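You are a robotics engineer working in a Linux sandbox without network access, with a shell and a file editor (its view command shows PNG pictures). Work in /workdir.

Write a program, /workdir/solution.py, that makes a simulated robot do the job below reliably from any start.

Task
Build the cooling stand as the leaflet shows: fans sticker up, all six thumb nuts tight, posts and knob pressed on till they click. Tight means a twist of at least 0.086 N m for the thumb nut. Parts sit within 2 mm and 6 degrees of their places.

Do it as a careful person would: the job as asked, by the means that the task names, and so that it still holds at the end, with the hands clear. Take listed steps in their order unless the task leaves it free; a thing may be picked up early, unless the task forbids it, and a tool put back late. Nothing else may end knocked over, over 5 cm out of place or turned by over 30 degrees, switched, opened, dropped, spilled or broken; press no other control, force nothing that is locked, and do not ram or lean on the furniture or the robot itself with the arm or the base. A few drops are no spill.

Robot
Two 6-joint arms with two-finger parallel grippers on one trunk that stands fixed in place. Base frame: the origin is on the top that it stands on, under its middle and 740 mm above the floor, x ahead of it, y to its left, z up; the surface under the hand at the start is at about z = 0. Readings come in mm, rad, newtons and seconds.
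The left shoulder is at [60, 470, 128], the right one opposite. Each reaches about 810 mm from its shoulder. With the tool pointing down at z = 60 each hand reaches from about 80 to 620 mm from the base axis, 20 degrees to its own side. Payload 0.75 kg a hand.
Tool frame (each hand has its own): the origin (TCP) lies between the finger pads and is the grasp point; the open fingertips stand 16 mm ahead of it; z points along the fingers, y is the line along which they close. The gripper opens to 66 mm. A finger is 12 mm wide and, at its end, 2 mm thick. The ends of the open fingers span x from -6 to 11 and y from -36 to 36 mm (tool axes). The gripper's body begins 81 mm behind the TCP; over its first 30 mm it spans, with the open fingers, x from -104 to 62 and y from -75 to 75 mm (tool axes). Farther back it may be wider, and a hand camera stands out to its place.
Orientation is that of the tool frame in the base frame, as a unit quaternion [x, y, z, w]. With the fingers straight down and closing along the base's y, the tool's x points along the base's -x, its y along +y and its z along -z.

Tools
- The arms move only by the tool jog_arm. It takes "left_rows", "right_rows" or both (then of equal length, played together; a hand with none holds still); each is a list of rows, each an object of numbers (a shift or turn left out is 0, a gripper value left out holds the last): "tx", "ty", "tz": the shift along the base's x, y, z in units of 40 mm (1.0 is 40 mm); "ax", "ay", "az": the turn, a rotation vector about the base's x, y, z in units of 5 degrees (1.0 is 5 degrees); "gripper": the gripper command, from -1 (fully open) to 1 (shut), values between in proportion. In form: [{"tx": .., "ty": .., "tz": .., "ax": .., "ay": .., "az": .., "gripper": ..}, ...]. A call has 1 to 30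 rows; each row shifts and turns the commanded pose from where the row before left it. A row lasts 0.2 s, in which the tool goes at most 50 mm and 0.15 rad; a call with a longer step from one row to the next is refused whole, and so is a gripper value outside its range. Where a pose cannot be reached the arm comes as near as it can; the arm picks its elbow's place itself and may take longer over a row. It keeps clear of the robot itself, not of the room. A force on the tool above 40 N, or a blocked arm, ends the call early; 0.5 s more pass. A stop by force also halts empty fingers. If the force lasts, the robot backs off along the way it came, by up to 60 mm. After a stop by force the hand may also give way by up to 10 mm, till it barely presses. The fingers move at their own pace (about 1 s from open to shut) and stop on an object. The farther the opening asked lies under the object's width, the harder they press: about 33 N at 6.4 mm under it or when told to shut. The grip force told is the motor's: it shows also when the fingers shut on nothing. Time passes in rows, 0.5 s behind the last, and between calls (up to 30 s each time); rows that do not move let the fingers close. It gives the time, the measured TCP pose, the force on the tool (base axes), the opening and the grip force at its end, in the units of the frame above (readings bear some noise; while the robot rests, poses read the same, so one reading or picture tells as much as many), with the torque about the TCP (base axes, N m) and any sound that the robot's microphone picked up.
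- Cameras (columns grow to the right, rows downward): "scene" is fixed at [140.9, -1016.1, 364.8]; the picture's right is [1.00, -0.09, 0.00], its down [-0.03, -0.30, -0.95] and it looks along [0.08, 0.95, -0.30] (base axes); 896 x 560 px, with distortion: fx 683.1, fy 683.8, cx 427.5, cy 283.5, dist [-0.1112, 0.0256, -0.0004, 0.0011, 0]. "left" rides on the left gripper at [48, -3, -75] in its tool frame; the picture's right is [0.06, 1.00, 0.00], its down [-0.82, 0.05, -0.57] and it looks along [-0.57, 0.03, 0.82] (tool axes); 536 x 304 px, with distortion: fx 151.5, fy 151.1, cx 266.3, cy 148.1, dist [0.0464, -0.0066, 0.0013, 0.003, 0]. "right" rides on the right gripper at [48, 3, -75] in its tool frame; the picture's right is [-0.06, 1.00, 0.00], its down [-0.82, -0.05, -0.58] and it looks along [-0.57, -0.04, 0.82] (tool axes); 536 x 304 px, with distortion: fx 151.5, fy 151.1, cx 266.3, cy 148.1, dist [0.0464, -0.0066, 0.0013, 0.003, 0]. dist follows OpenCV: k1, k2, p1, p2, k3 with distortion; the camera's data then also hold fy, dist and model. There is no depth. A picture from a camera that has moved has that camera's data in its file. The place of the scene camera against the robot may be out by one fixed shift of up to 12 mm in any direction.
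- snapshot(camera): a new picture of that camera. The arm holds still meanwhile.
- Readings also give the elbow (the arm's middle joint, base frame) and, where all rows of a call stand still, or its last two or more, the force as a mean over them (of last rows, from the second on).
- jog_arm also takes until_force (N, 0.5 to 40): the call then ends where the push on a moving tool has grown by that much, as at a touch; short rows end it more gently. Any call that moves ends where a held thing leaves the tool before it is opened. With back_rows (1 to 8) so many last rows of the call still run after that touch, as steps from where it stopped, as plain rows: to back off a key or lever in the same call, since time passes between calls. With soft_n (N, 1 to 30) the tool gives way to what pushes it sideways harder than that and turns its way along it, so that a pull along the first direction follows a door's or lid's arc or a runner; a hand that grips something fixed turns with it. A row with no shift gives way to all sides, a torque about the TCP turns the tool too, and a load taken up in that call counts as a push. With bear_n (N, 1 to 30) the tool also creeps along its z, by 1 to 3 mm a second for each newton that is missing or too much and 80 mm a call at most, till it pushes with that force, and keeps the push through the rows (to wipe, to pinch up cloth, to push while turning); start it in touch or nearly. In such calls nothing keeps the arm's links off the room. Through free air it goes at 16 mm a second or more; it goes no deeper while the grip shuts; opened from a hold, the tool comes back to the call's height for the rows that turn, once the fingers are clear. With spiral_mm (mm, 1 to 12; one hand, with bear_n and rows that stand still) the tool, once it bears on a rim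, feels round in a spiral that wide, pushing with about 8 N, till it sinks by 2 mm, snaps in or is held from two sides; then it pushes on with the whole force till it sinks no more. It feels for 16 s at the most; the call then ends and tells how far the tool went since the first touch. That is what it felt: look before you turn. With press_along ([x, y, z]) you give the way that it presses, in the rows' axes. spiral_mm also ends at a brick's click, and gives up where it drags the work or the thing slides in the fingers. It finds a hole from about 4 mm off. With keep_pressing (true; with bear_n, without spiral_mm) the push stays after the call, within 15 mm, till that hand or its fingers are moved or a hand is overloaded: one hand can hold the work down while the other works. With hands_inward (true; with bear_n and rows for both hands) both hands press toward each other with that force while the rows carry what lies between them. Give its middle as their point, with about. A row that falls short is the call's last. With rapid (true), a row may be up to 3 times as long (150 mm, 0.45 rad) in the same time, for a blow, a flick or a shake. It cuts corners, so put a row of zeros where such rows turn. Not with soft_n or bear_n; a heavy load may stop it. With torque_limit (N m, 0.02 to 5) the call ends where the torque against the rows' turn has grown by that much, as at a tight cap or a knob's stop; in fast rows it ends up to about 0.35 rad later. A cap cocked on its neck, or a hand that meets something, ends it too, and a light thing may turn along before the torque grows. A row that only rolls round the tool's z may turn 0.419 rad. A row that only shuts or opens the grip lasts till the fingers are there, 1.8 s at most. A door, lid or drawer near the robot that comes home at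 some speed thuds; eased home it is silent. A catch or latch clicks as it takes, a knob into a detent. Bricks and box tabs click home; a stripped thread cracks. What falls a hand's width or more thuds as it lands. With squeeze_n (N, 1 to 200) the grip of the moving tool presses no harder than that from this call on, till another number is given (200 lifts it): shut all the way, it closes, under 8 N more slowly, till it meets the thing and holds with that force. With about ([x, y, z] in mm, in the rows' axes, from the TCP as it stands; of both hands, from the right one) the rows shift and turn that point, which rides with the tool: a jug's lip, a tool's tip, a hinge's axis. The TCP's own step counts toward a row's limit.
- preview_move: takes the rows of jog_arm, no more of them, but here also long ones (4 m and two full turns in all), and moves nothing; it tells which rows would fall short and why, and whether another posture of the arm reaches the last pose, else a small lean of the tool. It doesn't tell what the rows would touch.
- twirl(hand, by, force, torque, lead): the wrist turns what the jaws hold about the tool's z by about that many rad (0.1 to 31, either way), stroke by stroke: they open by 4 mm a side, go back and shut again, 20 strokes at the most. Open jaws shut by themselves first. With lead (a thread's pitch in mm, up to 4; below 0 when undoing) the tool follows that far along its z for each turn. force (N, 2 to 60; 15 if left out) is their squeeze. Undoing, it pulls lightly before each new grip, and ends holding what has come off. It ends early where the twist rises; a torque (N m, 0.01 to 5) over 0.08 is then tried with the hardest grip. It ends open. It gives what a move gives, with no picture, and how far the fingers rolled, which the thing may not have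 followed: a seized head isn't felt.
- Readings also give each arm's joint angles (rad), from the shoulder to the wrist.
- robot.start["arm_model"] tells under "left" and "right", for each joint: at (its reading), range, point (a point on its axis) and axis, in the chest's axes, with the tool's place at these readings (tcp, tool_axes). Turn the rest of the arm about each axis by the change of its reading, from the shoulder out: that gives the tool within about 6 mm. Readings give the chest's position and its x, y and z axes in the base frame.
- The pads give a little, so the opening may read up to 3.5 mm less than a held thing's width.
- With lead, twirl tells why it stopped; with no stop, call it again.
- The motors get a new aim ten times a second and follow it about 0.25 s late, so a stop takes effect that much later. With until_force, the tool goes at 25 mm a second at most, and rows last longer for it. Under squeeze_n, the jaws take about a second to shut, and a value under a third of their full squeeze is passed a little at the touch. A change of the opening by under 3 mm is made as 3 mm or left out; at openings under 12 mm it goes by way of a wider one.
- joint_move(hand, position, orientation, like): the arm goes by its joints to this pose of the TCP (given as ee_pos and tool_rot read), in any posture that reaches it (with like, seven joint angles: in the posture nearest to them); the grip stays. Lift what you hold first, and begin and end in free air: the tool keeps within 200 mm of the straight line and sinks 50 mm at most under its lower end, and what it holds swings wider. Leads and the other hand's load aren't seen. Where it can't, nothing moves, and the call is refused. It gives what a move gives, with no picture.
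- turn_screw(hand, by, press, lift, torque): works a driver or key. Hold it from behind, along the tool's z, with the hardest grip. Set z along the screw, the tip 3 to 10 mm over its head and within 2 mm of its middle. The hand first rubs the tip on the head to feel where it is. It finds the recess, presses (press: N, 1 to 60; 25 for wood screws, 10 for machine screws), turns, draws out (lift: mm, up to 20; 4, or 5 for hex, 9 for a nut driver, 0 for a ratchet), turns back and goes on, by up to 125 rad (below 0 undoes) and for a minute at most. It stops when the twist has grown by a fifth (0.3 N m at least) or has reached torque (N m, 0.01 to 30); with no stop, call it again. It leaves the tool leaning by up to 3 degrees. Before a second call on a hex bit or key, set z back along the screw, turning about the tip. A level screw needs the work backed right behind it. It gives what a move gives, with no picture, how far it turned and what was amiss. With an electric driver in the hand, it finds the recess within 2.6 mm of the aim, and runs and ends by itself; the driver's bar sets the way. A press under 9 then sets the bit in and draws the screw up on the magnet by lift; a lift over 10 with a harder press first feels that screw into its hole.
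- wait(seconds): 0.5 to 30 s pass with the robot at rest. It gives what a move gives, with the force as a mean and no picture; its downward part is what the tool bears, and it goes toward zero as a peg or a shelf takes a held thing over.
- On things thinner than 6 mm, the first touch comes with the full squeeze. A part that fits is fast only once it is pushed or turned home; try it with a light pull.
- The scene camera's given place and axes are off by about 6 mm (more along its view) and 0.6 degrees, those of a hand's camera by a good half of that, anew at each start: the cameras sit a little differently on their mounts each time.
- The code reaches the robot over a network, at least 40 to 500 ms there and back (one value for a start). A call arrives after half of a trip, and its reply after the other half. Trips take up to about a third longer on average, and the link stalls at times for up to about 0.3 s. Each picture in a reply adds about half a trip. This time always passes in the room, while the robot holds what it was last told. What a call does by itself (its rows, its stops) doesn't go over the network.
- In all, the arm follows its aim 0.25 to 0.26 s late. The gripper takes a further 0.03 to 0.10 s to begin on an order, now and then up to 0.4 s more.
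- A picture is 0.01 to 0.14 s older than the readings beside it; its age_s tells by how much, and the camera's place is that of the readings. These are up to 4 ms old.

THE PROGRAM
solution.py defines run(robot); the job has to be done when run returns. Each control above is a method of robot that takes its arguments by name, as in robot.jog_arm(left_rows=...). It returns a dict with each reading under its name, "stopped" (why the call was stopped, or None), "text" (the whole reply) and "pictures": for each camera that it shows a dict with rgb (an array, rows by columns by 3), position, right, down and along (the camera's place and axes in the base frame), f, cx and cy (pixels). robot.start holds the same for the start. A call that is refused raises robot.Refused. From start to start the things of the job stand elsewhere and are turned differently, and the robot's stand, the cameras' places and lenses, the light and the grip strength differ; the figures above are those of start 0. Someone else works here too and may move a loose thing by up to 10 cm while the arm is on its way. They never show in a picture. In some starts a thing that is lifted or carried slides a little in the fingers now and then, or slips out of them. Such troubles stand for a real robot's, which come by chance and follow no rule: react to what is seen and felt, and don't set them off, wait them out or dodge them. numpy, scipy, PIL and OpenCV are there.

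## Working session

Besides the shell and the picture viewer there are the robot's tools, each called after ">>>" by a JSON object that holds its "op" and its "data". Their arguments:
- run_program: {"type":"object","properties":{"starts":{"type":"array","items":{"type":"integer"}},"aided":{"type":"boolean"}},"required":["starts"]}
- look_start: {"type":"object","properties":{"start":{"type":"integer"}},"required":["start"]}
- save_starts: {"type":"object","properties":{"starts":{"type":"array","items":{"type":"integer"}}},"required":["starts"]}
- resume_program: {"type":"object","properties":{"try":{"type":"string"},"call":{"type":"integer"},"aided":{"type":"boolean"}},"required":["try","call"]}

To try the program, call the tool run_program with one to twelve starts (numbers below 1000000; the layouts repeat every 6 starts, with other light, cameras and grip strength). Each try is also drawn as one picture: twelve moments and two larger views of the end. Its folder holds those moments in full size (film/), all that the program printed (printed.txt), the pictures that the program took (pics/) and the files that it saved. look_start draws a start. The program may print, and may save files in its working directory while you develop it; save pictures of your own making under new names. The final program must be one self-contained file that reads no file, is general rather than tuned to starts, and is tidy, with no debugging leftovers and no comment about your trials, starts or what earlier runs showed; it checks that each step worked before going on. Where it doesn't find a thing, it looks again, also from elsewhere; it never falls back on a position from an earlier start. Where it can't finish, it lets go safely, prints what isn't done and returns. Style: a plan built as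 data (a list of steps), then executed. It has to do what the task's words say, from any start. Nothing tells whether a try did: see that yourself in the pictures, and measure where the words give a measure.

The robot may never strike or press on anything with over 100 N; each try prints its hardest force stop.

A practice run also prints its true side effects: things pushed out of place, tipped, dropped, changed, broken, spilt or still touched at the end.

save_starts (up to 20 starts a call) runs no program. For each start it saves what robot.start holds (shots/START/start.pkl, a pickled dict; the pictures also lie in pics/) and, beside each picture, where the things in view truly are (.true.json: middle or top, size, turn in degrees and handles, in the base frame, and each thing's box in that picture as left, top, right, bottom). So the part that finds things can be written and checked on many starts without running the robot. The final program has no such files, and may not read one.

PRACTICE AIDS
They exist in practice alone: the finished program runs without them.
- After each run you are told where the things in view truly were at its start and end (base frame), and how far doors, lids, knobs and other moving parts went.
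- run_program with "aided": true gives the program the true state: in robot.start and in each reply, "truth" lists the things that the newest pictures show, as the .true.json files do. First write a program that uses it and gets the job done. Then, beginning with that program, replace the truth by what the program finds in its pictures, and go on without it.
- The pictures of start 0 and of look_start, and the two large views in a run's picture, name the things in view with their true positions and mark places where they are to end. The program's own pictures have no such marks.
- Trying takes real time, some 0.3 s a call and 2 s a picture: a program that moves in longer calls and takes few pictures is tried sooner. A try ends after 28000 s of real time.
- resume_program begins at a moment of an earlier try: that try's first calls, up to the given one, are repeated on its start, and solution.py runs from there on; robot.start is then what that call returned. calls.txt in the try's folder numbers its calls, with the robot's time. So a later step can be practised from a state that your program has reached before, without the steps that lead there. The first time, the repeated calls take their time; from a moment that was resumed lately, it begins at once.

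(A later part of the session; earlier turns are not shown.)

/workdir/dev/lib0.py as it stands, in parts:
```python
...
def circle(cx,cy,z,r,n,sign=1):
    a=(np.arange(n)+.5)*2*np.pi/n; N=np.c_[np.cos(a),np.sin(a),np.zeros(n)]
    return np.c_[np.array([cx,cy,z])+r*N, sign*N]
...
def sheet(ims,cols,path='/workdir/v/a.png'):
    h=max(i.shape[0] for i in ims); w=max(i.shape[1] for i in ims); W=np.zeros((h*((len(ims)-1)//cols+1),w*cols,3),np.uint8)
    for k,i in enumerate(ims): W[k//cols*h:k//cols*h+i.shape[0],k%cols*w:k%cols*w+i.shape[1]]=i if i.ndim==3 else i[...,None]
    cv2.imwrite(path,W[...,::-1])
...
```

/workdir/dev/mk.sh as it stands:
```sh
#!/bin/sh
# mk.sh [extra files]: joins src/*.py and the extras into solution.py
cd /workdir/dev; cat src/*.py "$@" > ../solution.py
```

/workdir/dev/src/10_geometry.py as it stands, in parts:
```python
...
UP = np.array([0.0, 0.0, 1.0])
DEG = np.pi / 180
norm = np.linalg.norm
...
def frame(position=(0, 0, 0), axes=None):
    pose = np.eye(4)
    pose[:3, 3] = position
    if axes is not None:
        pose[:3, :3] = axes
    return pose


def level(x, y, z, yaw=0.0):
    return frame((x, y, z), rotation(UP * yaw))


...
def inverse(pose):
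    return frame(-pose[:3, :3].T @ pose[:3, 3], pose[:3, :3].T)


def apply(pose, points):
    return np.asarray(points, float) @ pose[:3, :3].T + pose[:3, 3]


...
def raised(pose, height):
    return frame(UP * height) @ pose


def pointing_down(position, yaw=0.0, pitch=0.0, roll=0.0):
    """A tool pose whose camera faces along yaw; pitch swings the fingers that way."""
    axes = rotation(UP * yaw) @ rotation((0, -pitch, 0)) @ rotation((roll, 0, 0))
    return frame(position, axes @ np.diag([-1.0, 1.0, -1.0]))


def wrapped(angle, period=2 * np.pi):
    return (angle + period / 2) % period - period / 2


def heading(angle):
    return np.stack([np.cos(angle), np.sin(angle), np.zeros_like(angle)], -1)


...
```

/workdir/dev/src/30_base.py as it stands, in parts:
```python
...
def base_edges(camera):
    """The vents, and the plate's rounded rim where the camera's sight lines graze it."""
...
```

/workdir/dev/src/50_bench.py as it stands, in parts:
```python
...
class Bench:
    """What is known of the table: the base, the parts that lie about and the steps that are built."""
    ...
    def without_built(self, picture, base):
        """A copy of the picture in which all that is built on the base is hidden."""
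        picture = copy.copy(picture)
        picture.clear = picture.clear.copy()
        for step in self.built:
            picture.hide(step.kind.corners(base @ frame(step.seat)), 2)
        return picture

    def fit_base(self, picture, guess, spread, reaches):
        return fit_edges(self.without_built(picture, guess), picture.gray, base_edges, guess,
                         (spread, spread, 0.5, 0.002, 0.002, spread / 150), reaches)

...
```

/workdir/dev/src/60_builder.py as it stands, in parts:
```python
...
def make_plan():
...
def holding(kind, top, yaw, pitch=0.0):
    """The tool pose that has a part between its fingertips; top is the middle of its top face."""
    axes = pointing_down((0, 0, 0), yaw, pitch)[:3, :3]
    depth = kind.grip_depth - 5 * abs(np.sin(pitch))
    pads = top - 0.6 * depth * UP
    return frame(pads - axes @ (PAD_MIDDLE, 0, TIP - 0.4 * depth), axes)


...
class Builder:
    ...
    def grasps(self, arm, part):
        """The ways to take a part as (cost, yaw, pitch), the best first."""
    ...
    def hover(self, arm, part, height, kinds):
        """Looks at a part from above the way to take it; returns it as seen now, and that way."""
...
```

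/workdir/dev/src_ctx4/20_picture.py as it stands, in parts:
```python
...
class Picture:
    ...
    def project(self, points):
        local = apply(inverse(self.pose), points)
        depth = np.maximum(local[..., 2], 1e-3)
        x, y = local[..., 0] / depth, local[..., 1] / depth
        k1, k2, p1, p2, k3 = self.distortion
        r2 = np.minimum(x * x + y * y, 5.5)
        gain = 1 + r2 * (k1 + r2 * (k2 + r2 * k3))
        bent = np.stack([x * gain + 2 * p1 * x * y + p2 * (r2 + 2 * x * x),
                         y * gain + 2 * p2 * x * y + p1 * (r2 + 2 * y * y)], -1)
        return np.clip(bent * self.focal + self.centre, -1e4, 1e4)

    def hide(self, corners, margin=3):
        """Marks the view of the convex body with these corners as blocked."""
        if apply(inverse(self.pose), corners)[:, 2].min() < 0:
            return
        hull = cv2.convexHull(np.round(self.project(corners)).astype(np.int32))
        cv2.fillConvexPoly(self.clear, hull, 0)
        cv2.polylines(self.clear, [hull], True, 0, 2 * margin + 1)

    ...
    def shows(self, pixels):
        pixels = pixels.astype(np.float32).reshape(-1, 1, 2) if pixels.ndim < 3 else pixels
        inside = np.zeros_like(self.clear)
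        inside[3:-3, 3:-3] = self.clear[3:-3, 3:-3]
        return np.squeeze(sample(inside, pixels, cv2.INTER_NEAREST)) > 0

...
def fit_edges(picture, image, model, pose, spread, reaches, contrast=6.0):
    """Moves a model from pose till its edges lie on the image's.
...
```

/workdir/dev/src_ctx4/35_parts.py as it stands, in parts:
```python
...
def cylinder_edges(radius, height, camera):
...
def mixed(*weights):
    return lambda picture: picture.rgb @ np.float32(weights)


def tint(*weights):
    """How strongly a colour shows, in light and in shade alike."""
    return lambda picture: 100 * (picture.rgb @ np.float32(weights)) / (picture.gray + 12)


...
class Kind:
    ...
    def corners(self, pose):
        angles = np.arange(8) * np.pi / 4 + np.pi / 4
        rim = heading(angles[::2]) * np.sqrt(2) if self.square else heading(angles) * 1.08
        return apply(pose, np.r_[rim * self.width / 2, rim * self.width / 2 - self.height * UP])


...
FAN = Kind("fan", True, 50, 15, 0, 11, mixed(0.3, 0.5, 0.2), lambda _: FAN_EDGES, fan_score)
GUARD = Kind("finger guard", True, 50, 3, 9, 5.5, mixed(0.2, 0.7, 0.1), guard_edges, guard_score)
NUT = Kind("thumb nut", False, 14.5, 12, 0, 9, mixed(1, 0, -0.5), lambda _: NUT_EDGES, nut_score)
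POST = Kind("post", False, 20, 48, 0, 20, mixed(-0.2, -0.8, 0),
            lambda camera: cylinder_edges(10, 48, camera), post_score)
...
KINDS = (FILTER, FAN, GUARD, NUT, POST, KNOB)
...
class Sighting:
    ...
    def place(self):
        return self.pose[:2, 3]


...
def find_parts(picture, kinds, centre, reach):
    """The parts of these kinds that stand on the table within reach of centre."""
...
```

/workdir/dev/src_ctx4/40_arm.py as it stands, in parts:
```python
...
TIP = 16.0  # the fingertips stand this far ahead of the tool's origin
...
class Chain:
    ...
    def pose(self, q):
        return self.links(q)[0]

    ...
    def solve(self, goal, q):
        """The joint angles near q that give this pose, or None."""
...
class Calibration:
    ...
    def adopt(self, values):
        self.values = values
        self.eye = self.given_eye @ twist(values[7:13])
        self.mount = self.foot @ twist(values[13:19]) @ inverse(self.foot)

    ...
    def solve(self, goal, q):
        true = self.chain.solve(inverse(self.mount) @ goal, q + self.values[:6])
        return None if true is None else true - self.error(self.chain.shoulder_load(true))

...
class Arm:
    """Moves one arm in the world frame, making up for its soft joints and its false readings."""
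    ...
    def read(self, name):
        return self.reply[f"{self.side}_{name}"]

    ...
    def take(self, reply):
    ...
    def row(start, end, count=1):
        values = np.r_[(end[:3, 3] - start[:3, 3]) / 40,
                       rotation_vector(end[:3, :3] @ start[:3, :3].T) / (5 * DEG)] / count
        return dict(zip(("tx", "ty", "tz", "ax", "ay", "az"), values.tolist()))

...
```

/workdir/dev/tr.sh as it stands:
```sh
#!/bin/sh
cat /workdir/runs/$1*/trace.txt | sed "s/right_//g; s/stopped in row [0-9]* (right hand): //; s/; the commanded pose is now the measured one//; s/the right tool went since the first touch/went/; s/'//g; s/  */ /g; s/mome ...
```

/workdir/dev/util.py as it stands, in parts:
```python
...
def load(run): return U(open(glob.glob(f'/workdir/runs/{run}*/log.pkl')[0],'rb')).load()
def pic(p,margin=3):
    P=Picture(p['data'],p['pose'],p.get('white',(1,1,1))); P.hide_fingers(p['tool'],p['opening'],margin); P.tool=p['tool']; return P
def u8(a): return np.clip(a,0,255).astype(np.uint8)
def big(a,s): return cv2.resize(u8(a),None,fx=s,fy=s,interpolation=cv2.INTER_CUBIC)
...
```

View /workdir/v/a.png

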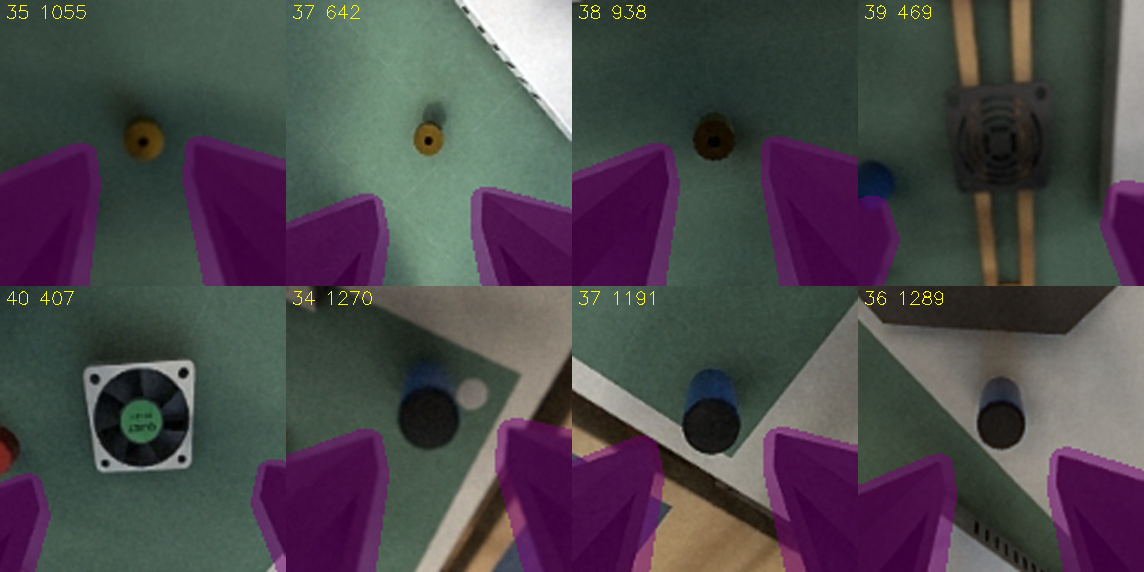

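```bash
cd /workdir/dev; cat > a45.py <<'E'
from util import *
import re
for st in range(30,42):
    D=load(f'020_start{st}'); L=D['log']
    for i,e in enumerate(L):
        s=e['r'].get('stopped')
        if s and 'torque' not in s:
            side='left' if 'left_rows' in e['k'] else 'right'
            print(st,e['n'],e['tag'],e['where'][2:6],s,'| heard',e['r'].get('heard'),'rows',len(e['k'][side+'_rows']),'at',e['r'][side+'_ee_pos'],'w',e['r'][side+'_gripper_width'],'t',e['r']['t'])
            for b in L[max(i-5,0):i]:
                if 't' in b['r'] and side+'_ee_pos' in b['r']: print('      ',b['n'],b['where'][1:5],b['r']['t'],b['r'][side+'_ee_pos'],b['r'][side+'_gripper_width'])
        elif e['r'].get('heard') and e['r'].get('heard')!='snap': print(st,e['n'],e['tag'],e['where'][1:5],'heard',e['r']['heard'])
E
python3 a45.py | cut -c1-330
```

```text
31 255 dust filter 3 ['sink', 'press', 'put_on', 'run'] stopped in row 3 (right hand): the held thing left the tool; the commanded pose is now the measured one | heard None rows 4 at [275.5, -271.8, 74.3] w 0.0 t 438.8
       250 ['follow', 'settle', 'g', 'feel_in'] 430.7 [277.0, -272.1, 84.9] 49.0
       251 ['follow', 'settle', 'g', 'feel_in'] 432.2 [276.3, -272.4, 85.1] 49.0
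       252 ['follow', 'feel_in', 'put_on', 'run'] 434.0 [275.4, -272.1, 79.9] 49.0
       253 ['follow', 'feel_in', 'put_on', 'run'] 435.6 [275.3, -272.6, 77.9] 49.0
       254 ['follow', 'feel_in', 'put_on', 'run'] 437.1 [275.4, -272.3, 76.6] 49.0
33 172 dust filter 2 ['move', 'travel', 'line_up', 'put_on'] stopped in row 5 (right hand): the held thing left the tool; the commanded pose is now the measured one | heard None rows 18 at [217.4, 41.6, 119.4] w 0.0 t 259.7
       167 ['follow', 'move', 'pick', 'fetch'] 251.3 [217.0, 44.3, 34.1] 66.0
       168 ['follow', 'settle', 'g', 'pick'] 252.7 [216.4, 43.8, 27.3] 66.0
       169 ['follow', 'move', 'pick', 'fetch'] 254.3 [215.9, 44.0, 17.2] 66.0
       170 ['grip', 'g', 'pick', 'fetch'] 256.1 [215.9, 44.1, 17.4] 48.9
       171 ['follow', 'move', 'rise', 'pick'] 257.9 [216.2, 45.0, 43.4] 48.9
35 258 dust filter 3 ['settle', 'g', 'put_down', 'relay'] stopped in row 4 (left hand): the held thing left the tool; the commanded pose is now the measured one | heard None rows 4 at [226.9, 24.2, 25.2] w 0.0 t 421.0
       253 ['follow', 'settle', 'g', 'pick'] 410.5 [379.8, 112.2, 16.2] 65.8
       254 ['grip', 'g', 'pick', 'relay'] 412.3 [381.3, 111.7, 16.3] 49.0
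       255 ['follow', 'move', 'rise', 'pick'] 414.1 [382.6, 111.7, 42.3] 49.0
       257 ['follow', 'move', 'travel', 'put_down'] 419.2 [226.4, 24.2, 33.3] 49.0
```

```bash
cd /workdir/dev; cat > a46.py <<'E'
import re,numpy as np,collections
np.set_printoptions(precision=2,suppress=True,linewidth=200)
import sys,glob
taps=collections.defaultdict(list); held=collections.defaultdict(list); chk=collections.defaultdict(list); strokes=[]; short=collections.defaultdict(list); base=[]
for f in sorted(glob.glob(f'/workdir/runs/{sys.argv[1]}*/trace.txt')):
    st=f.split('start')[1].split('/')[0]; kind=None; nt=0; ns=''
    for l in open(f):
        if not l.startswith(' ') and not l.startswith('survey'): kind=re.sub(r' \d.*','',l.strip()); nt=0; ns=''
        nums=lambda: [float(v) for v in re.findall(r'-?\d+\.?\d*',l)]
        if l.startswith('   tap'): nt+=1
        if l.startswith('   short'): taps[kind].append(nt); short[kind].append(nums()[1])
        if l.startswith('   held'):
            v=nums(); held[kind].append(v[1:])
            if v[1]<.4 or abs(v[3])>2.5 or abs(v[5])>2 or abs(v[7])>2.5: print('held',st,kind,l.strip()[5:])
        if l.startswith('   check'):
            v=nums(); chk[kind].append(v[1:])
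            if v[1]<.5 or abs(v[5])>1.3: print('check',st,kind,l.strip()[6:])
            if ns: strokes.append(ns)
        if l.startswith('   stroke'): ns+=('B' if 'True' in l else 's')+('!' if 'torque' in l else '')
for k in taps: print(k,'taps',np.bincount(taps[k]),'short',np.percentile(short[k],[0,50,100]),'held sup',np.percentile(np.array(held[k])[:,0],[0,10,50]),'check sup',np.percentile(np.array(chk[k])[:,0],[0,10,50]),'dz',np.percentile(np.array(chk[k])[:,4],[0,50,100]))
print(collections.Counter(strokes))
E
python3 a46.py 020
```

```text
check 30 finger guard 448 0.96 73 [-0.56  0.41 -1.34 -0.21 -0.05 -0.36]
check 30 thumb nut 707 0.48 23 [-0.1  -0.23  0.08  0.23 -0.05 -0.  ]
check 32 thumb nut 949 0.77 37 [-0.29 -0.22  1.66 -0.04 -0.21  0.  ]
held 32 thumb nut 963 0.34 10 [-0.34 -0.05 -0.   -0.    0.    0.  ] [-0.21  0.45  8.2 ]
held 32 thumb nut 1077 0.38 12 [ 0.71  0.05  0.    0.    0.   -0.  ] [-0.02  0.55 10.38]
check 32 knob 1382 0.82 59 [ 0.07 -0.19  2.63 -0.79  2.88  0.  ]
check 34 dust filter 118 0.93 82 [-0.15  0.3  -1.31  0.27  0.14 -0.26]
check 34 finger guard 434 0.99 75 [-0.64  0.37 -2.17  0.09 -0.25 -0.19]
check 34 finger guard 462 0.99 75 [-0.83 -0.37 -1.95 -0.94 -0.1   0.09]
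check 34 finger guard 528 0.99 75 [-0.67 -0.29 -1.61 -0.66 -0.43  0.17]
check 34 thumb nut 755 0.69 33 [ 0.03 -0.32  1.31  0.04  0.09  0.  ]
check 34 thumb nut 951 0.77 37 [-0.23 -0.49  1.31  0.03  0.01 -0.  ]
check 35 finger guard 542 0.99 75 [-0.65 -0.13 -1.7   0.06 -0.62 -0.03]
check 35 finger guard 581 0.97 74 [-0.36  0.43 -1.74 -0.84 -0.06 -0.09]
check 36 finger guard 450 1.0 76 [-1.05  0.65 -1.32 -0.2   0.09  0.02]
check 37 thumb nut 639 0.88 42 [-0.02  0.13 -2.63  0.03 -0.48 -0.  ]
check 37 post 1478 0.94 83 [-0.17 -0.73  2.06 -0.71 -0.49  0.  ]
check 37 knob 1541 0.68 49 [-0.07 -0.05  1.9   1.33  2.5   0.  ]
check 38 thumb nut 931 0.79 38 [-0.22 -0.2   1.73  0.1  -0.2   0.  ]
check 39 dust filter 127 0.95 84 [ 0.22 -0.   -1.36  0.27 -0.47 -0.14]
check 39 finger guard 466 0.97 74 [ 0.49  0.23 -1.47 -0.42 -0.45  0.37]
check 39 finger guard 636 0.99 75 [-0.39 -0.4  -1.77 -0.62 -0.59 -0.29]
check 40 post 1617 0.95 84 [ 0.44 -0.54  1.31 -0.4  -0.94  0.  ]
check 40 knob 1664 0.82 59 [ 0.27 -0.21  2.89 -0.86 -0.93  0.  ]
check 41 knob 1441 0.67 48 [ 0.09 -0.18  1.91  0.05  0.07  0.  ]
dust filter taps [ 0 26  5  3] short [-0.39  0.24  1.23] held sup [0.81 0.88 0.91] check sup [0.91 0.92 0.95] dz [-1.36 -0.5   0.29]
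fan taps [ 0 21  6  2  1] short [-0.49  0.29  1.57] held sup [0.91 0.93 0.97] check sup [0.93 0.94 0.97] dz [-1.04  0.35  1.04]
finger guard taps [ 0 17  7  3  1  1] short [-0.66  0.36  1.9 ] held sup [0.6  0.75 0.84] check sup [0.96 0.97 0.99] dz [-2.17 -1.14 -0.39]
thumb nut taps [ 0 37  4  3  2  4  0  1  0  1  0  0  1] short [-0.57  0.49  2.73] held sup [0.34 0.43 0.52] check sup [0.48 0.63 0.79] dz [-2.63  0.06  1.73]
post taps [0 8 9 4 4 1 1] short [-0.78 -0.22  0.41] held sup [0.76 0.83 0.92] check sup [0.82 0.86 0.94] dz [-1.18  0.52  2.06]
knob taps [0 0 1 1 1 1 0 1] short [-0.43  0.    0.23] held sup [0.71 0.73 0.83] check sup [0.67 0.67 0.82] dz [1.24 1.91 2.89]
Counter({'ssssssss!B!': 45, 'ssssssss!Bs!B!': 3, 'ssssssss!Bs!Bs!B!': 1, 'ssss!B!': 1, 'sssssssss!B!': 1, 'sss!Bssssss!B!': 1, 'ssss!Bssss!B!': 1})
```

```bash
cd /workdir/dev; ./tr.sh 020_start35 | grep -v "settle\|grip " | awk '/^thumb nut 4/{f=1} /^thumb nut 5/{f=0} f' | cut -c1-150; ./tr.sh 020_start40 | grep -v "settle\|grip " | awk '/^post 4/{f=1} /^knob/{f=0} f' | cut -c1-150
```

```text
thumb nut 4 918 t 1681.7
 grasp right thumb nut [ 424.95 -219.2 12.02] [49.49 0. ]
 grasp right thumb nut [ 425.55 -218.93 11.92] [49.48 0. ]
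 held 934 0.52 12 [ 2.05 -0.06 0. -0. -0. -0. ] [-0.28 -0.03 6.94]
 base 0.92 46 [ 222.86 -214.32 28.07 -0.01 -0.02 -67.79]
 tap 941 [0. 0.] [ 0.62 0.59 -2.87]
 short 944 0.3229803733374439
 base 0.54 22 [ 223.01 -214.99 28. -0.01 0. -67.82]
 FAILED 949 the base is not where it was
thumb nut 4 950 t 1734.2
 base again 0.97 111 [ 223.06 -214.89 28.11 -0.01 -0.01 -67.98]
 base 0.56 23 [ 222.71 -214.89 28.28 0. 0.01 -67.79]
 stroke 964 False 5.34 [0.44 0.69 9.07] [ 0.42 -0.06 8.48] 13.9 None 
 stroke 971 False 5.35 [0.68 0.22 8.19] [ 0.31 -0.11 8.01] 13.6 None 
 stroke 978 False 5.35 [0.21 0.7 7.29] [ 0.18 -0.08 7.11] 13.9 None 
 stroke 984 False 5.35 [0.95 0.44 7.07] [0.89 0.13 6.8 ] 13.6 None 
 base 0.52 21 [ 222.59 -215.39 28.4 0.01 0. -67.92]
 FAILED 988 the base is not where it was
thumb nut 4 989 t 1838.6
 base again 0.99 112 [ 222.84 -214.95 28.07 -0. -0. -68.1 ]
 base 0.51 21 [ 222.67 -215.32 28.09 -0. 0. -67.95]
 FAILED 998 the base is not where it was
thumb nut 4 999 t 1860.1
 base again 0.97 111 [ 222.73 -215.01 28.3 -0.01 -0.01 -68.09]
 base 0.57 24 [ 222.62 -215.01 28.13 0.01 0. -67.92]
 stroke 1014 False 5.35 [0.15 0.33 7.15] [ 0.07 -0.07 6.77] 13.9 None 
 stroke 1020 False 5.35 [-0.09 0.18 7.29] [-0.42 -0.02 6.89] 13.6 None 
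 stroke 1026 False 5.35 [1.16 0.33 7.45] [1.18 0.23 6.88] 13.9 None 
 stroke 1032 False 1.65 [-0.07 0.31 7.01] [ 0.35 -0.03 6.71] 13.6 the torque grew by the amount asked 
 base 0.56 23 [ 222.46 -215.44 28.2 -0. 0. -68.03]
 stroke 1042 True 0.33 [2.26 0.52 6.39] [2.41 0.5 6.49] 13.6 the torque grew by the amount asked 
 base 0.9 60 [ 222.44 -214.96 27.85 -0.01 -0.02 -68.08]
 check 1049 0.67 32 [-0.01 -0.26 -1.16 0.14 -0.11 0. ]
post 4 1523 t 3054.0
 grasp right post [ 342.25 -484.55 48.32] [-2.97 0. ]
 grasp right post [ 342.26 -485.9 48.3 ] [-3.24 0. ]
 held 1536 0.85 44 [-1.32 0.02 0. -0. -1.06 -0. ] [ 2.6 -0.14 -4.14]
 base 0.54 3 [ 225.33 -212.52 28.18 0.01 -0.01 -104.18]
 FAILED 1538 the base is not where it was
post 4 1539 t 3082.7
 base again 0.86 38 [ 225.78 -212.91 28.25 0.01 -0.01 -104.17]
 held 1545 0.84 43 [ 0.01 -0.01 0. -0.01 -0.05 -0. ] [ 2.59 -0.15 -4.14]
 base 0.52 5 [ 225.9 -213.03 28.19 0. -0.02 -104.14]
 FAILED 1547 the base is not where it was
post 4 1548 t 3098.6
 base again 0.92 81 [ 225.64 -212.64 28.14 0.01 -0.02 -104.06]
 grasp right post [ 115. -190. 48.] [78.88 0. ]
 grasp right post [ 114.48 -188.37 48.59] [79.05 0. ]
 held 1572 0.83 43 [-0.83 -0.08 0. -0.01 -0.86 0. ] [ 2.21 -0.23 -3.59]
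 base 0.47 2 [ 225.69 -212.75 28.11 0. -0.01 -104.05]
 FAILED 1574 the base is not where it was
post 4 1575 t 3146.7
 base again 0.92 82 [ 225.66 -212.84 28.05 0.01 -0.02 -104.04]
 held 1581 0.83 43 [ 0.03 0.01 0. -0.01 -0.02 0. ] [ 2.18 -0.22 -3.6 ]
 base 0.91 5 [ 225.72 -212.97 28.19 -0. -0.02 -104.03]
 tap 1587 [0. 0.] [-0.64 1.07 0.71]
 tap 1594 [ 0. -0.25] [-0.81 1.5 0.63]
 tap 1600 [ 0. -0.25] [-0.46 -1.06 -3.27]
 short 1603 -0.28293343930663184
 pressed 1613 [0.16 0.53 0.76] snap
 base 1.0 67 [ 226.41 -213.23 28.25 0.04 -0. -104.11]
 check 1617 0.95 84 [ 0.44 -0.54 1.31 -0.4 -0.94 0. ]
```

```bash
cd /workdir/dev; cat > a47.py <<'E'
from util import *
plan=make_plan(); ims=[]
for st,n in ((35,949),(40,1538)):
    D=load(f'020_start{st}'); p=[p for p in D['pics'] if p['n']<=n][-1]; P=pic(p)
    b=Bench([np.array([60,470,128.]),np.array([60,-470,128.])]); b.built=[t for t in plan if t.name in p['built']]
    if p['held']: P.hide({k.name:k for k in KINDS}[p['held'][0]].corners(p['tool']@p['held'][1]))
    fit=b.fit_base(P,p['base'],3,(5,3,2,1.5)); Q=b.without_built(P,p['base'])
    im=u8(P.rgb).copy(); im[Q.clear==0]=im[Q.clear==0]*0.7+np.uint8([30,0,30]); im=big(im,1.25)
    rows=base_edges(apply(inverse(fit.pose),P.pose[:3,3])); uv=P.project(apply(fit.pose,rows[:,:3]))
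    for (u,v),w,s in zip(uv,rows[:,9],Q.shows(uv)):
        if s: cv2.circle(im,(int(round((u+.5)*1.25-.5)),int(round((v+.5)*1.25-.5))),1,(255,0,0) if w>.5 else (0,255,255),-1)
    ims.append(im)
sheet(ims,2)
E
python3 a47.py
```

```text
(no output)
```

View /workdir/v/a.png

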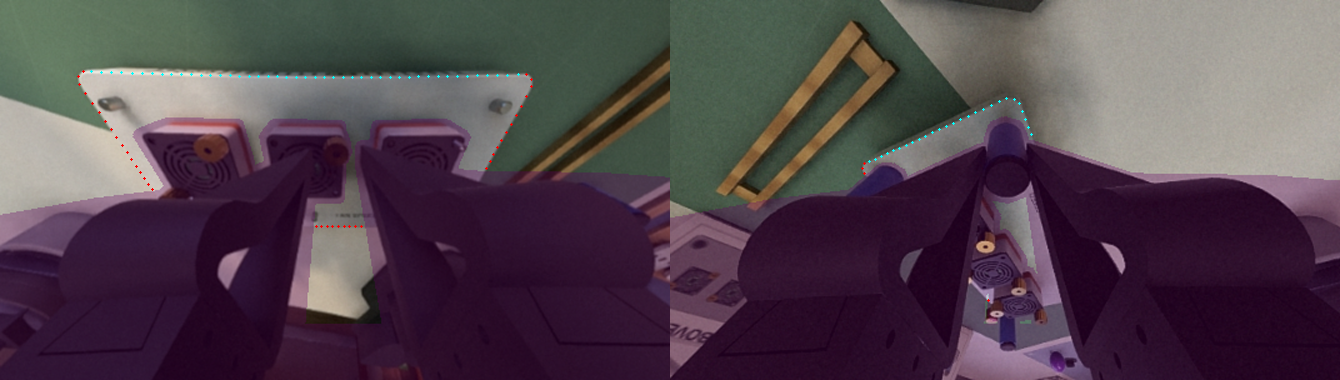

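```bash
cd /workdir/dev; cat > e12.py <<'E'
import re
def run(robot):
    arm=Arm(robot,'right'); out={}
    for bearing in (0,40,80):
      for z in (-6,30,100):
        for spin in (0,45,90,135,170,-45,-90,-135):
          for pitch in (0,-15,-30,15,30):
            b=bearing*DEG
            def pose(r):
                T=pointing_down(arm.shoulder*(1,1,0)+r*heading(b)+(z+16)*UP,b+spin*DEG,pitch*DEG)
                return T@frame((0,0,-TIP))
            rs=np.arange(215,79,-5)
            poses=[arm.aim,raised(pointing_down(pose(260)[:3,3],b),60)]+[pose(r) for r in rs]
            rows=[arm.row(a,c) for a,c in zip(poses,poses[1:])]
            if bearing and (spin not in (0,90,-90) or pitch>0): continue
            t=robot.preview_move(right_rows=rows)['text']
            m=re.search(r'fall short: rows? (\d+)',t)
            out[bearing,z,spin,pitch]=(rs[max(int(m[1])-2,0)] if m else 0,t)
    pickle.dump(out,open('out.pkl','wb'))
E
./mk.sh log.py e12.py
```

```text
(no output)
```

>>> {"op": "run_program", "data": {"starts": [0], "aided": true}}

```text
start 0: the program ran to its end; ended at 12 s after 174 calls; force stops 0; side effects: none; picture: runs/021_start0/film.png
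truly, at the start (base frame, mm): cooling stand base middle [274.0, -206.0, 31.0], turned -85.0 degrees; dust filter middle [198.0, 60.0, 4.0], turned -81.0 degrees; white fan middle [104.0, -21.0, 8.0], turned -71.0 degrees; finger guard middle [268.0, -420.0, 11.0], turned -84.0 degrees; dust filter middle [309.0, 107.0, 4.0], turned -69.0 degrees; white fan middle [280.0, 4.0, 8.0], turned -89.0 degrees; finger guard middle [349.0, -411.0, 11.0], turned -84.0 degrees; dust filter middle [406.0, 96.0, 4.0], turned -80.0 degrees; white fan middle [421.0, -31.0, 8.0], turned -92.0 degrees; finger guard middle [431.0, -402.0, 11.0], turned -84.0 degrees; thumb nut middle [419.0, -179.0, 6.0], turned 127.0 degrees; thumb nut middle [399.0, -93.0, 6.0], turned 96.0 degrees; thumb nut middle [384.0, -168.0, 6.0], turned 99.0 degrees; thumb nut middle [405.0, -246.0, 6.0], turned 80.0 degrees; thumb nut middle [447.0, -247.0, 6.0], turned 80.0 degrees; thumb nut middle [422.0, -313.0, 6.0], turned 66.0 degrees
truly, at the end (base frame, mm): cooling stand base middle [274.0, -206.0, 31.0], turned -85.0 degrees; dust filter middle [198.0, 60.0, 4.0], turned -81.0 degrees; white fan middle [104.0, -21.0, 8.0], turned -71.0 degrees; finger guard middle [268.0, -420.0, 11.0], turned -84.0 degrees; dust filter middle [309.0, 107.0, 4.0], turned -69.0 degrees; white fan middle [280.0, 4.0, 8.0], turned -89.0 degrees; finger guard middle [349.0, -411.0, 11.0], turned -84.0 degrees; dust filter middle [406.0, 96.0, 4.0], turned -80.0 degrees; white fan middle [421.0, -31.0, 8.0], turned -92.0 degrees; finger guard middle [431.0, -402.0, 11.0], turned -84.0 degrees; thumb nut middle [419.0, -179.0, 6.0], turned 127.0 degrees; thumb nut middle [399.0, -93.0, 6.0], turned 96.0 degrees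; thumb nut middle [384.0, -168.0, 6.0], turned 99.0 degrees; thumb nut middle [405.0, -246.0, 6.0], turned 80.0 degrees; thumb nut middle [447.0, -247.0, 6.0], turned 80.0 degrees; thumb nut middle [422.0, -313.0, 6.0], turned 66.0 degrees
```

```bash
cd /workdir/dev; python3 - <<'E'
import pickle
o=pickle.load(open('../runs/021_start0/out.pkl','rb'))
print(o[0,30,0,0][1][:300])
for b in (0,40,80):
  for z in (-6,30,100):
    print('bearing',b,'tip z',z, ' | '.join(f"{s}: "+','.join(str(o[b,z,s,p][0]) for p in (0,-15,-30,15,30) if (b,z,s,p) in o) for s in (0,45,90,135,170,-45,-90,-135) if (b,z,s,0) in o))
E
```

```text
right hand would fall short: row 21, 22, 23, 24, 25, 26, 27, 28, 29 (row 21: the arm would meet the robot's body; short by 6.0 mm and 0.0 rad; no clear posture reaches the last pose from here)
bearing 0 tip z -6 0: 130,115,110,180,210 | 45: 165,150,140,175,195 | 90: 165,165,165,165,170 | 135: 165,175,200,150,140 | 170: 135,195,215,120,115 | -45: 170,155,140,180,200 | -90: 165,165,175,165,170 | -135: 165,175,195,150,135
bearing 0 tip z 30 0: 120,115,115,130,160 | 45: 150,140,135,155,170 | 90: 155,155,160,160,160 | 135: 150,160,175,145,135 | 170: 125,155,215,115,115 | -45: 150,145,140,160,175 | -90: 155,160,160,155,160 | -135: 150,155,170,140,135
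bearing 0 tip z 100 0: 0,0,0,0,90 | 45: 0,0,0,85,115 | 90: 0,85,100,85,85 | 135: 0,90,110,0,0 | 170: 0,0,140,0,0 | -45: 0,0,0,95,115 | -90: 0,80,80,85,95 | -135: 0,80,110,0,0
bearing 40 tip z -6 0: 130,115,110 | 90: 170,170,170 | -90: 170,170,170
bearing 40 tip z 30 0: 120,115,115 | 90: 160,160,160 | -90: 160,160,160
bearing 40 tip z 100 0: 0,0,0 | 90: 0,85,95 | -90: 0,80,80
bearing 80 tip z -6 0: 130,110,105 | 90: 160,160,170 | -90: 160,160,160
bearing 80 tip z 30 0: 115,110,110 | 90: 150,155,155 | -90: 150,150,155
bearing 80 tip z 100 0: 0,0,0 | 90: 0,85,100 | -90: 0,80,85
```

```bash
cd /workdir/dev; ./tr.sh 020_start39 | grep -v "settle\|grip \|^survey" | awk '/^finger guard 2/{f=1} /^finger guard 3/{f=0} f' | tail -n +6| cut -c1-150; ./tr.sh 020_start32 | grep -v "settle\|grip \|^survey\|stroke" | awk '/^thumb nut 2/{f=1} /^thumb nut 3/{f=0} f' | tail -n +7 | cut -c1-150
```

```text
 grasp right finger guard [ 268.53 -396.36 12.2 ] [355.16 0. ]
 grasp right finger guard [ 268.63 -396.04 11.51] [355.72 0. ]
 held 524 0.85 47 [ 0.71 -0.01 -0.98 0.17 0.37 0.01] [ 0.45 0.23 10.63]
 base 0.98 49 [ 250.85 -199.86 27.75 -0. -0. -90.59]
 tap 530 [0. 0.] [-0.49 0.7 -1.73]
 tap 534 [ 0.25 -0.25] [ 0.37 -0.76 -0.93]
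 tap 539 [0.25 0.25] [-0.02 0.54 -1.28]
 tap 543 [-0.5 -0.5] [-0.46 -0.87 -1.05]
 tap 547 [1. 0.25] [ 1.02 0.41 -0.98]
 tap 553 [-1. 0.] [-1.2 0.13 -1.38]
 tap 560 [ 0.75 -0.5 ] [ 0.92 0.04 -1.16]
 tap 564 [0.25 1.75] [-0.38 0.75 -1.34]
 tap 570 [ 1. -1.25] [ 1.26 -2.83 -0.77]
 tap 577 [0.5 1.75] [ 1.68 0.6 -0.99]
 tap 582 [0.5 1.75] [ 0.46 1.09 -1.21]
 tap 588 [ 1. -1.25] [ 1.12 -2.7 -1.11]
 FAILED 589 the finger guard does not go over its pin
finger guard 2 590 t 958.6
 base again 0.94 100 [ 251.14 -200.29 28.2 -0.02 0.01 -90.52]
 held 596 0.78 42 [ 0.03 0.12 0.68 0.21 -1.36 0.33] [0.42 0.34 9.95]
 base 0.98 45 [ 250.94 -200.11 27.59 0.02 -0. -90.58]
 tap 602 [0. 0.] [ 0.72 0.11 -0.59]
 tap 609 [-0.25 0. ] [-1.47 -0.55 -0.45]
 tap 614 [-0.25 0. ] [-0.19 0.06 -0.57]
 tap 620 [ 0. -0.75] [-0.21 -0.46 -0.49]
 tap 626 [-0.25 1. ] [-1.52 1.17 -6.26]
 short 631 1.553214012379172
 base 0.99 70 [ 250.9 -200.08 27.92 0.01 0.01 -90.51]
 check 636 0.99 75 [-0.39 -0.4 -1.77 -0.62 -0.59 -0.29]
 grasp right thumb nut [ 419.33 -193.02 11.88] [52.63 0. ]
 grasp right thumb nut [ 419.76 -194.11 11.93] [52.49 0. ]
 held 597 0.54 14 [ 0.94 -0.02 0. -0. -0. 0. ] [0.97 0.47 7.4 ]
 base 1.0 32 [ 237.52 -215.94 27.84 0.02 0.01 -113.9 ]
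 tap 603 [0. 0.] [0.32 0.29 0.95]
 tap 609 [-0.25 -0.25] [-0.51 -0.02 1.14]
 tap 616 [ 0.25 -0.75] [ 0.31 -1.25 0.89]
 tap 620 [0.75 0. ] [0.38 0.61 0.49]
 tap 625 [-0.75 -0.5 ] [-0.9 0.04 0.78]
 tap 630 [ 1. -0.5] [-0.06 0.26 0.91]
 tap 636 [ 1.25 -0.25] [ 0.59 -0.42 1.09]
 tap 640 [-0.5 1.5] [-1.77 1.55 0.87]
 tap 645 [-1. -1.25] [-1.32 -0.64 0.74]
 tap 652 [-0.25 1.5 ] [-0.87 0.49 0.68]
 tap 657 [1.5 0.25] [0.51 0.68 0.56]
 tap 664 [1.75 0. ] [1.8 0.68 0.99]
 FAILED 665 the thumb nut does not go over its pin
thumb nut 2 666 t 1083.8
 base again 0.96 92 [ 238.1 -215.54 28.11 0.01 -0.01 -113.88]
 held 672 0.54 14 [ 0.07 0.03 -0. 0. -0. 0. ] [0.9 0.51 7.4 ]
 base 1.0 33 [ 237.64 -215.56 27.81 0.01 0. -113.91]
 tap 677 [0. 0.] [-0.02 0.66 -0.2 ]
 tap 684 [ 0. -0.25] [ 0.41 -0.2 0.49]
 tap 688 [-0.5 -0.25] [-0.77 0.28 0.55]
 tap 691 [-0.25 -0.75] [-0.14 -0.4 0.53]
 tap 695 [1. 0.5] [ 0.34 0.92 -3.56]
 short 696 0.024754399482930012
 base 0.83 50 [ 237.98 -215.63 28.16 -0.01 0.02 -114.15]
 base 0.85 52 [ 237.86 -216.04 28.05 0. 0.03 -114.14]
 base 0.85 51 [ 237.83 -215.9 28.06 -0.02 0. -114.15]
 base 1.0 55 [ 237.61 -215.94 28.13 0.02 0.02 -114.11]
 check 764 0.77 37 [-0.09 -0.13 1.27 -0.01 -0.01 -0. ]
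```

```bash
cd /workdir/dev; cat > a48.py <<'E'
from util import *
plan=make_plan()
for st,n,kind,xy in [(35,1055,NUT,(379,-124)),(40,407,FAN,(325,5)),(37,1191,POST,(444,-521))]:
    D=load(f'020_start{st}'); p=[p for p in D['pics'] if p['n']<=n][-1]; P=pic(p)
    b=Bench([np.array([60,470,128.]),np.array([60,-470,128.])]); b.built=[t for t in plan if t.name in p['built']]; b.base=p['base']
    Q=b.without_built(P,b.base)
    print(st,P.clear.mean(),Q.clear.mean(),[(s.kind.name,s.place.round().tolist(),round(s.support,2),round(s.distance)) for s in find_parts(Q,KINDS,np.array(xy),140)])
    S_=pickle.load(open(sorted([f for f in glob.glob(f'/workdir/runs/020_start{st}/states/*') if int(f.split('/')[-1][:-4])<n],key=lambda f:int(f.split('/')[-1][:-4]))[-1],'rb'))
    print('   ',[(k,T[:2,3].round().tolist(),round(s,2),round(d)) for k,T,s,d in S_['loose'] if norm(T[:2,3]-xy)<70])
    p=[p for p in D['pics'] if p['n']<=n][-2]; P=pic(p); Q=b.without_built(P,b.base)
    print('   prev',p['by'],[(s.kind.name,s.place.round().tolist(),round(s.support,2),round(s.distance)) for s in find_parts(Q,KINDS,np.array(xy),140)])
E
python3 a48.py | sed 's/np.float64//g'
```

```text
35 0.5031667321288296 0.05611743912018853 []
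    [('knob', [421.0, -148.0], (0.87), 185), ('thumb nut', [379.0, -125.0], (1.0), 212)]
   prev hover [('thumb nut', [379.0, -124.0], (0.96), 178)]
40 0.5521712981146897 0.030832678711704635 []
    [('fan', [392.0, 12.0], (0.87), 216)]
   prev hover [('fan', [393.0, 12.0], (0.84), 125), ('knob', [374.0, -60.0], (1.0), 173)]
37 0.4977047329143755 0.4977047329143755 [('post', [444.0, -521.0], (0.89), 123)]
    [('post', [442.0, -522.0], (1.0), 212)]
   prev hover [('post', [444.0, -521.0], (0.91), 145)]
```

```bash
cd /workdir/dev; python3 - <<'E'
p='src/20_picture.py'; s=open(p).read()
old=s[s.index("        depth = np.maximum(local[..., 2], 1e-3)"):s.index("    def hide(self")]
new='''        aside = norm(local[..., :2], axis=-1)
        depth = np.maximum(local[..., 2], aside / 2.35 + 1e-6)  # the lens model holds only this far out
        x, y = local[..., 0] / depth, local[..., 1] / depth
        k1, k2, p1, p2, k3 = self.distortion
        r2 = x * x + y * y
        gain = 1 + r2 * (k1 + r2 * (k2 + r2 * k3))
        bent = np.stack([x * gain + 2 * p1 * x * y + p2 * (r2 + 2 * x * x),
                         y * gain + 2 * p2 * x * y + p1 * (r2 + 2 * y * y)], -1)
        beyond = depth / np.maximum(local[..., 2], depth / 20)
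        return bent * beyond[..., None] * self.focal + self.centre

'''
s=s.replace(old,new); open(p,'w').write(s)
E
cat > a49.py <<'E'
# dataset of hover pictures with the pose expected beforehand
from util import *
import re
K={k.name:k for k in KINDS}; out=[]
for st in range(30,42):
    run=f'020_start{st}'; D=load(run); T=[l for l in open(f'/workdir/runs/{run}/trace.txt')]
    G=[]
    for l in T:
        m=re.match(r'  grasp (\w+) ([a-z ]+) \[(.*?)\] \[(.*?)\]',l)
        if m: G.append((m[1],m[2],np.array(m[3].split(),float),np.array(m[4].split(),float)))
    H=[p for p in D['pics'] if p['by']=='hover']
    assert len(H)==len(G),(st,len(H),len(G))
    for p,g in zip(H,G):
        key={'post':'rest post','fan':'white fan'}.get(g[1],g[1])
        d=min([norm(np.array(t['centre'][:2])-g[2][:2]) for t in p['truth'] if key in t['name']]+[999])
        if g[1] in('post','knob') or d<28: out.append(dict(p,st=st,kind=g[1],guess=level(*g[2],g[3][0]*DEG),truth=None))
pickle.dump(out,open('/tmp/hover.pkl','wb')); print(len(out))
E
python3 a49.py; python3 a48.py | grep "^[34]" | sed 's/np.float64//g'
cat > a50.py <<'E'
from util import *
H=pickle.load(open('/tmp/hover.pkl','rb')); K={k.name:k for k in KINDS}
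def trial(name,kind,image,edges,contrast,norm_=False):
    res=[];neg=[];dd=[]
    for p in H:
        if p['kind']!=kind.name: continue
        P=pic(p); im=image(P)
        if norm_: im=im*100/(cv2.GaussianBlur(P.gray,(0,0),12)+25)
        for k,sh in enumerate((0,45)):
            g=p['guess']@frame((0,sh if not kind.square else sh*1.8,0)); g[2,3]=kind.rests_at+kind.height
            d=norm(g[:3,3]-P.pose[:3,3]); w=np.maximum(np.array([4,2,0])*P.focal[0]/d,1.5)
            f=fit_edges(P,im,edges,g,np.array((3,3,kind.width/35,.01,.01,.1 if kind.square else 1e-4)),w,contrast)
            (neg if k else res).append(f.support)
            if not k: dd.append((inverse(P.tool)@f.pose)[:3,3]-(inverse(P.tool)@g)[:3,3])
    print(f'{kind.name[-6:]:6s} {name:14s} n{len(res)} pos',np.percentile(res,[0,2,10,50]),'neg',np.percentile(neg,[50,90,100]),'shift',np.mean(dd,0),np.std(dd,0))
if __name__=='__main__':
  for k in KINDS:
    trial('now',k,k.image,k.edges,4); trial('2.5',k,k.image,k.edges,2.5)
    if k in (NUT,POST,GUARD): trial('norm',k,k.image,k.edges,4,True)
  trial('tint sil',NUT,tint(1,0,-1),lambda c:cylinder_edges(7.25,12,c),4)
  trial('tint top',NUT,tint(1,0,-1),NUT.edges,4)
  trial('R-B',NUT,mixed(1,0,-1),NUT.edges,4)
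  trial('R-B sil',NUT,mixed(1,0,-1),lambda c:cylinder_edges(7.25,12,c),4)
E
python3 a50.py
```

```text
478
35 0.5031728692065985 0.5031728692065985 [('thumb nut', [379.0, -123.0], (0.94), 123)]
40 0.5521712981146897 0.5521712981146897 [('fan', [323.0, 4.0], (0.88), 172), ('thumb nut', [368.0, -126.0], (0.62), 218), ('knob', [372.0, -58.0], (0.99), 193)]
37 0.4977047329143755 0.4977047329143755 [('post', [444.0, -521.0], (0.89), 123)]
filter now            n136 pos [0.34 0.95 0.99 1.  ] neg [0.06 0.16 0.26] shift [-0.04  0.2   1.23] [0.8  0.69 0.74]
filter 2.5            n136 pos [0.18 0.93 0.99 1.  ] neg [0.14 0.25 0.32] shift [-0.06  0.22  1.22] [0.7  0.61 0.73]
fan    now            n77 pos [0.92 0.96 0.99 1.  ] neg [0.05 0.12 0.2 ] shift [0.06 0.13 0.84] [0.51 0.65 0.8 ]
fan    2.5            n77 pos [0.93 0.96 0.99 1.  ] neg [0.12 0.23 0.29] shift [0.06 0.13 0.84] [0.51 0.65 0.8 ]
 guard now            n59 pos [0.61 0.67 0.83 0.99] neg [0.06 0.15 0.33] shift [-0.    0.17  0.34] [0.43 0.22 0.57]
 guard 2.5            n59 pos [0.63 0.73 0.87 0.99] neg [0.15 0.27 0.32] shift [0.   0.17 0.31] [0.43 0.23 0.58]
 guard norm           n59 pos [0.62 0.71 0.84 0.99] neg [0.09 0.18 0.37] shift [-0.01  0.17  0.38] [0.43 0.23 0.58]
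mb nut now            n124 pos [0.23 0.33 0.82 1.  ] neg [0.   0.   0.12] shift [ 0.17 -0.03  0.05] [0.46 0.5  0.07]
mb nut 2.5            n124 pos [0.29 0.44 0.82 1.  ] neg [0.02 0.15 0.21] shift [ 0.19 -0.03  0.05] [0.49 0.49 0.07]
mb nut norm           n124 pos [0.33 0.44 0.82 1.  ] neg [0.   0.02 0.12] shift [ 0.2  -0.03  0.06] [0.5  0.5  0.07]
post   now            n72 pos [0.58 0.64 0.68 0.86] neg [0.06 0.16 0.31] shift [ 0.16 -0.08 -0.33] [0.64 0.51 0.15]
post   2.5            n72 pos [0.66 0.67 0.72 0.88] neg [0.15 0.28 0.46] shift [ 0.16 -0.08 -0.32] [0.64 0.51 0.15]
post   norm           n72 pos [0.6  0.65 0.69 0.86] neg [0.08 0.16 0.35] shift [ 0.17 -0.08 -0.32] [0.64 0.51 0.15]
knob   now            n10 pos [0.67 0.69 0.79 0.88] neg [0.02 0.08 0.14] shift [ 0.16 -0.06 -0.51] [0.82 0.51 0.37]
knob   2.5            n10 pos [0.67 0.69 0.79 0.88] neg [0.12 0.2  0.32] shift [ 0.16 -0.06 -0.51] [0.82 0.51 0.37]
mb nut tint sil       n124 pos [0.43 0.49 0.56 0.63] neg [0.   0.03 0.14] shift [0.04 0.02 0.07] [0.61 0.55 0.11]
mb nut tint top       n124 pos [0.44 0.53 0.61 0.71] neg [0.   0.04 0.1 ] shift [ 0.83  0.06 -0.05] [0.74 0.46 0.12]
mb nut R-B            n124 pos [0.56 0.77 0.83 1.  ] neg [0.   0.   0.04] shift [ 0.27 -0.04  0.06] [0.45 0.47 0.07]
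mb nut R-B sil        n124 pos [0.41 0.53 0.56 0.6 ] neg [0.   0.   0.03] shift [ 0.15 -0.05  0.1 ] [0.45 0.48 0.09]
```

```bash
cd /workdir/dev; sed -i 's/mixed(1, 0, -0.5)/mixed(1, 0, -1)/' src/35_parts.py; cat > a51.py <<'E'
from util import *
import re
plan=make_plan()
def builder(run,n):
    D=load(run); f=sorted([f for f in glob.glob(f'/workdir/runs/{run}/states/*') if int(f.split('/')[-1][:-4])<=n],key=lambda f:int(f.split('/')[-1][:-4]))[-1]
    St=pickle.load(open(f,'rb'))
    class R: start=St['start']
    B=Builder(R); K={k.name:k for k in KINDS}
    for a in (B.left,B.right):
        d=St[a.side]; a.aim=d['aim']; a.calibration.adopt(d['values']); a.calibration.views=d['views']; a.take(d['reply']); a.white=d['white']
    B.bench.base=St['base']; B.bench.loose=[Sighting(K[k],p,s,d) for k,p,s,d in St['loose']]; B.bench.built=[t for t in plan if t.name in St['built']]
    return B,D
if __name__=='__main__':
  for run,n,kind in (('020_start35',1400,POST),('020_start30',1330,POST),('020_start39',650,GUARD)):
    B,D=builder(run,n); a=B.right; print(run,a.calibration.values[:6]/DEG)
    for part in B.bench.loose:
      if part.kind is kind:
        print(' ',part.place,'r',norm(part.place-a.shoulder[:2]))
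        for c,yaw,pitch in B.grasps(a,part)[:4]:
            T=holding(kind,part.pose[:3,3],yaw,pitch); Rd=a.chain.pose(a.solve(T)); tip=apply(Rd,(0,0,TIP))
            print('    ',round(c,1),'spin',round(wrapped(yaw-a.bearing(part.place))/DEG),'pitch',round(pitch/DEG),'read r',round(norm(tip[:2]-a.shoulder[:2])),'z',round(tip[2]),'read pitch',round(np.degrees(Rd[:3,2]@heading(a.bearing(tip)))))
E
python3 a51.py
```

```text
020_start35 [ 0.    0.12 -0.08 -1.86  0.37 -2.5 ]
  [ 185.64 -433.55] r 130.91663079173554
     3.2 spin 45 pitch 0 read r 133 z 28 read pitch 1
     3.2 spin -45 pitch 0 read r 133 z 28 read pitch 1
     4.9 spin 45 pitch -8 read r 131 z 28 read pitch -6
     4.9 spin -45 pitch -8 read r 133 z 29 read pitch -5
  [ 198.25 -475.57] r 138.46078985314577
     0.6 spin -30 pitch 0 read r 141 z 28 read pitch 1
     0.9 spin -45 pitch 0 read r 140 z 28 read pitch 1
     2.7 spin 135 pitch 0 read r 138 z 28 read pitch 1
     3.0 spin -30 pitch -8 read r 141 z 29 read pitch -6
020_start30 [-0.   -0.14  0.38  4.31 -0.78 -5.77]
  [ 181.96 -514.89] r 130.02038854199992
     2.4 spin 0 pitch -8 read r 131 z 30 read pitch -8
     2.7 spin -15 pitch -8 read r 130 z 29 read pitch -8
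     2.7 spin 15 pitch -8 read r 132 z 30 read pitch -7
     3.8 spin -30 pitch -8 read r 129 z 29 read pitch -8
020_start39 [ 0.   -0.25  0.2  -0.3  -2.54  3.45]
  [ 187.84 -389.55] r 151.04835641017968
     25.6 spin -37 pitch -8 read r 144 z 8 read pitch -9
     26.0 spin -37 pitch 0 read r 144 z 6 read pitch -3
     26.9 spin -37 pitch -15 read r 144 z 9 read pitch -14
     27.4 spin 143 pitch 8 read r 141 z 8 read pitch -9
  [207.78  78.11] r 567.6822619394032
     8.7 spin 105 pitch -22 read r 559 z 7 read pitch 3
```

```bash
cd /workdir/dev; cat > a52.py <<'E'
from util import *
for st in (30,32,34,35,36,37,40,41):
    D=load(f'020_start{st}'); L=D['log']; out=[]
    for tag in ('post 1','post 2','post 3','post 4','knob 1'):
        E=[e for e in L if e['tag']==tag and 'sink' in e['where']]
        for i,e in enumerate(E):
            if e['r'].get('heard'): out.append(f"{'H' if 'press_home' in e['where'] else 'p'}{sum('press_home' in b['where'] for b in E[:i+1])}/{max(b['r']['right_wrist_force'][2] for b in E[max(i-1,0):i+1]):.0f}")
    F=max(norm(e['r']['right_wrist_force']) for e in L if 'right_wrist_force' in e['r'])
    print(st,out,'maxF',round(F))
E
python3 a52.py
```

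```text
30 ['H5/10', 'H5/10', 'H2/4'] maxF 26
32 ['H7/15', 'H4/8', 'H5/9', 'H4/13', 'H4/10'] maxF 19
34 ['H6/11', 'H4/18', 'H5/8', 'H3/13', 'H5/14'] maxF 22
35 ['H5/6', 'H5/10'] maxF 24
36 ['H3/2', 'H6/16'] maxF 23
37 ['H5/12', 'H4/8', 'H5/9', 'H4/12', 'H5/16'] maxF 26
40 ['H2/3', 'H4/8', 'H3/4', 'H4/14', 'H2/1'] maxF 24
41 ['H7/13', 'H4/6', 'H3/13', 'H3/9', 'H2/6'] maxF 22
```

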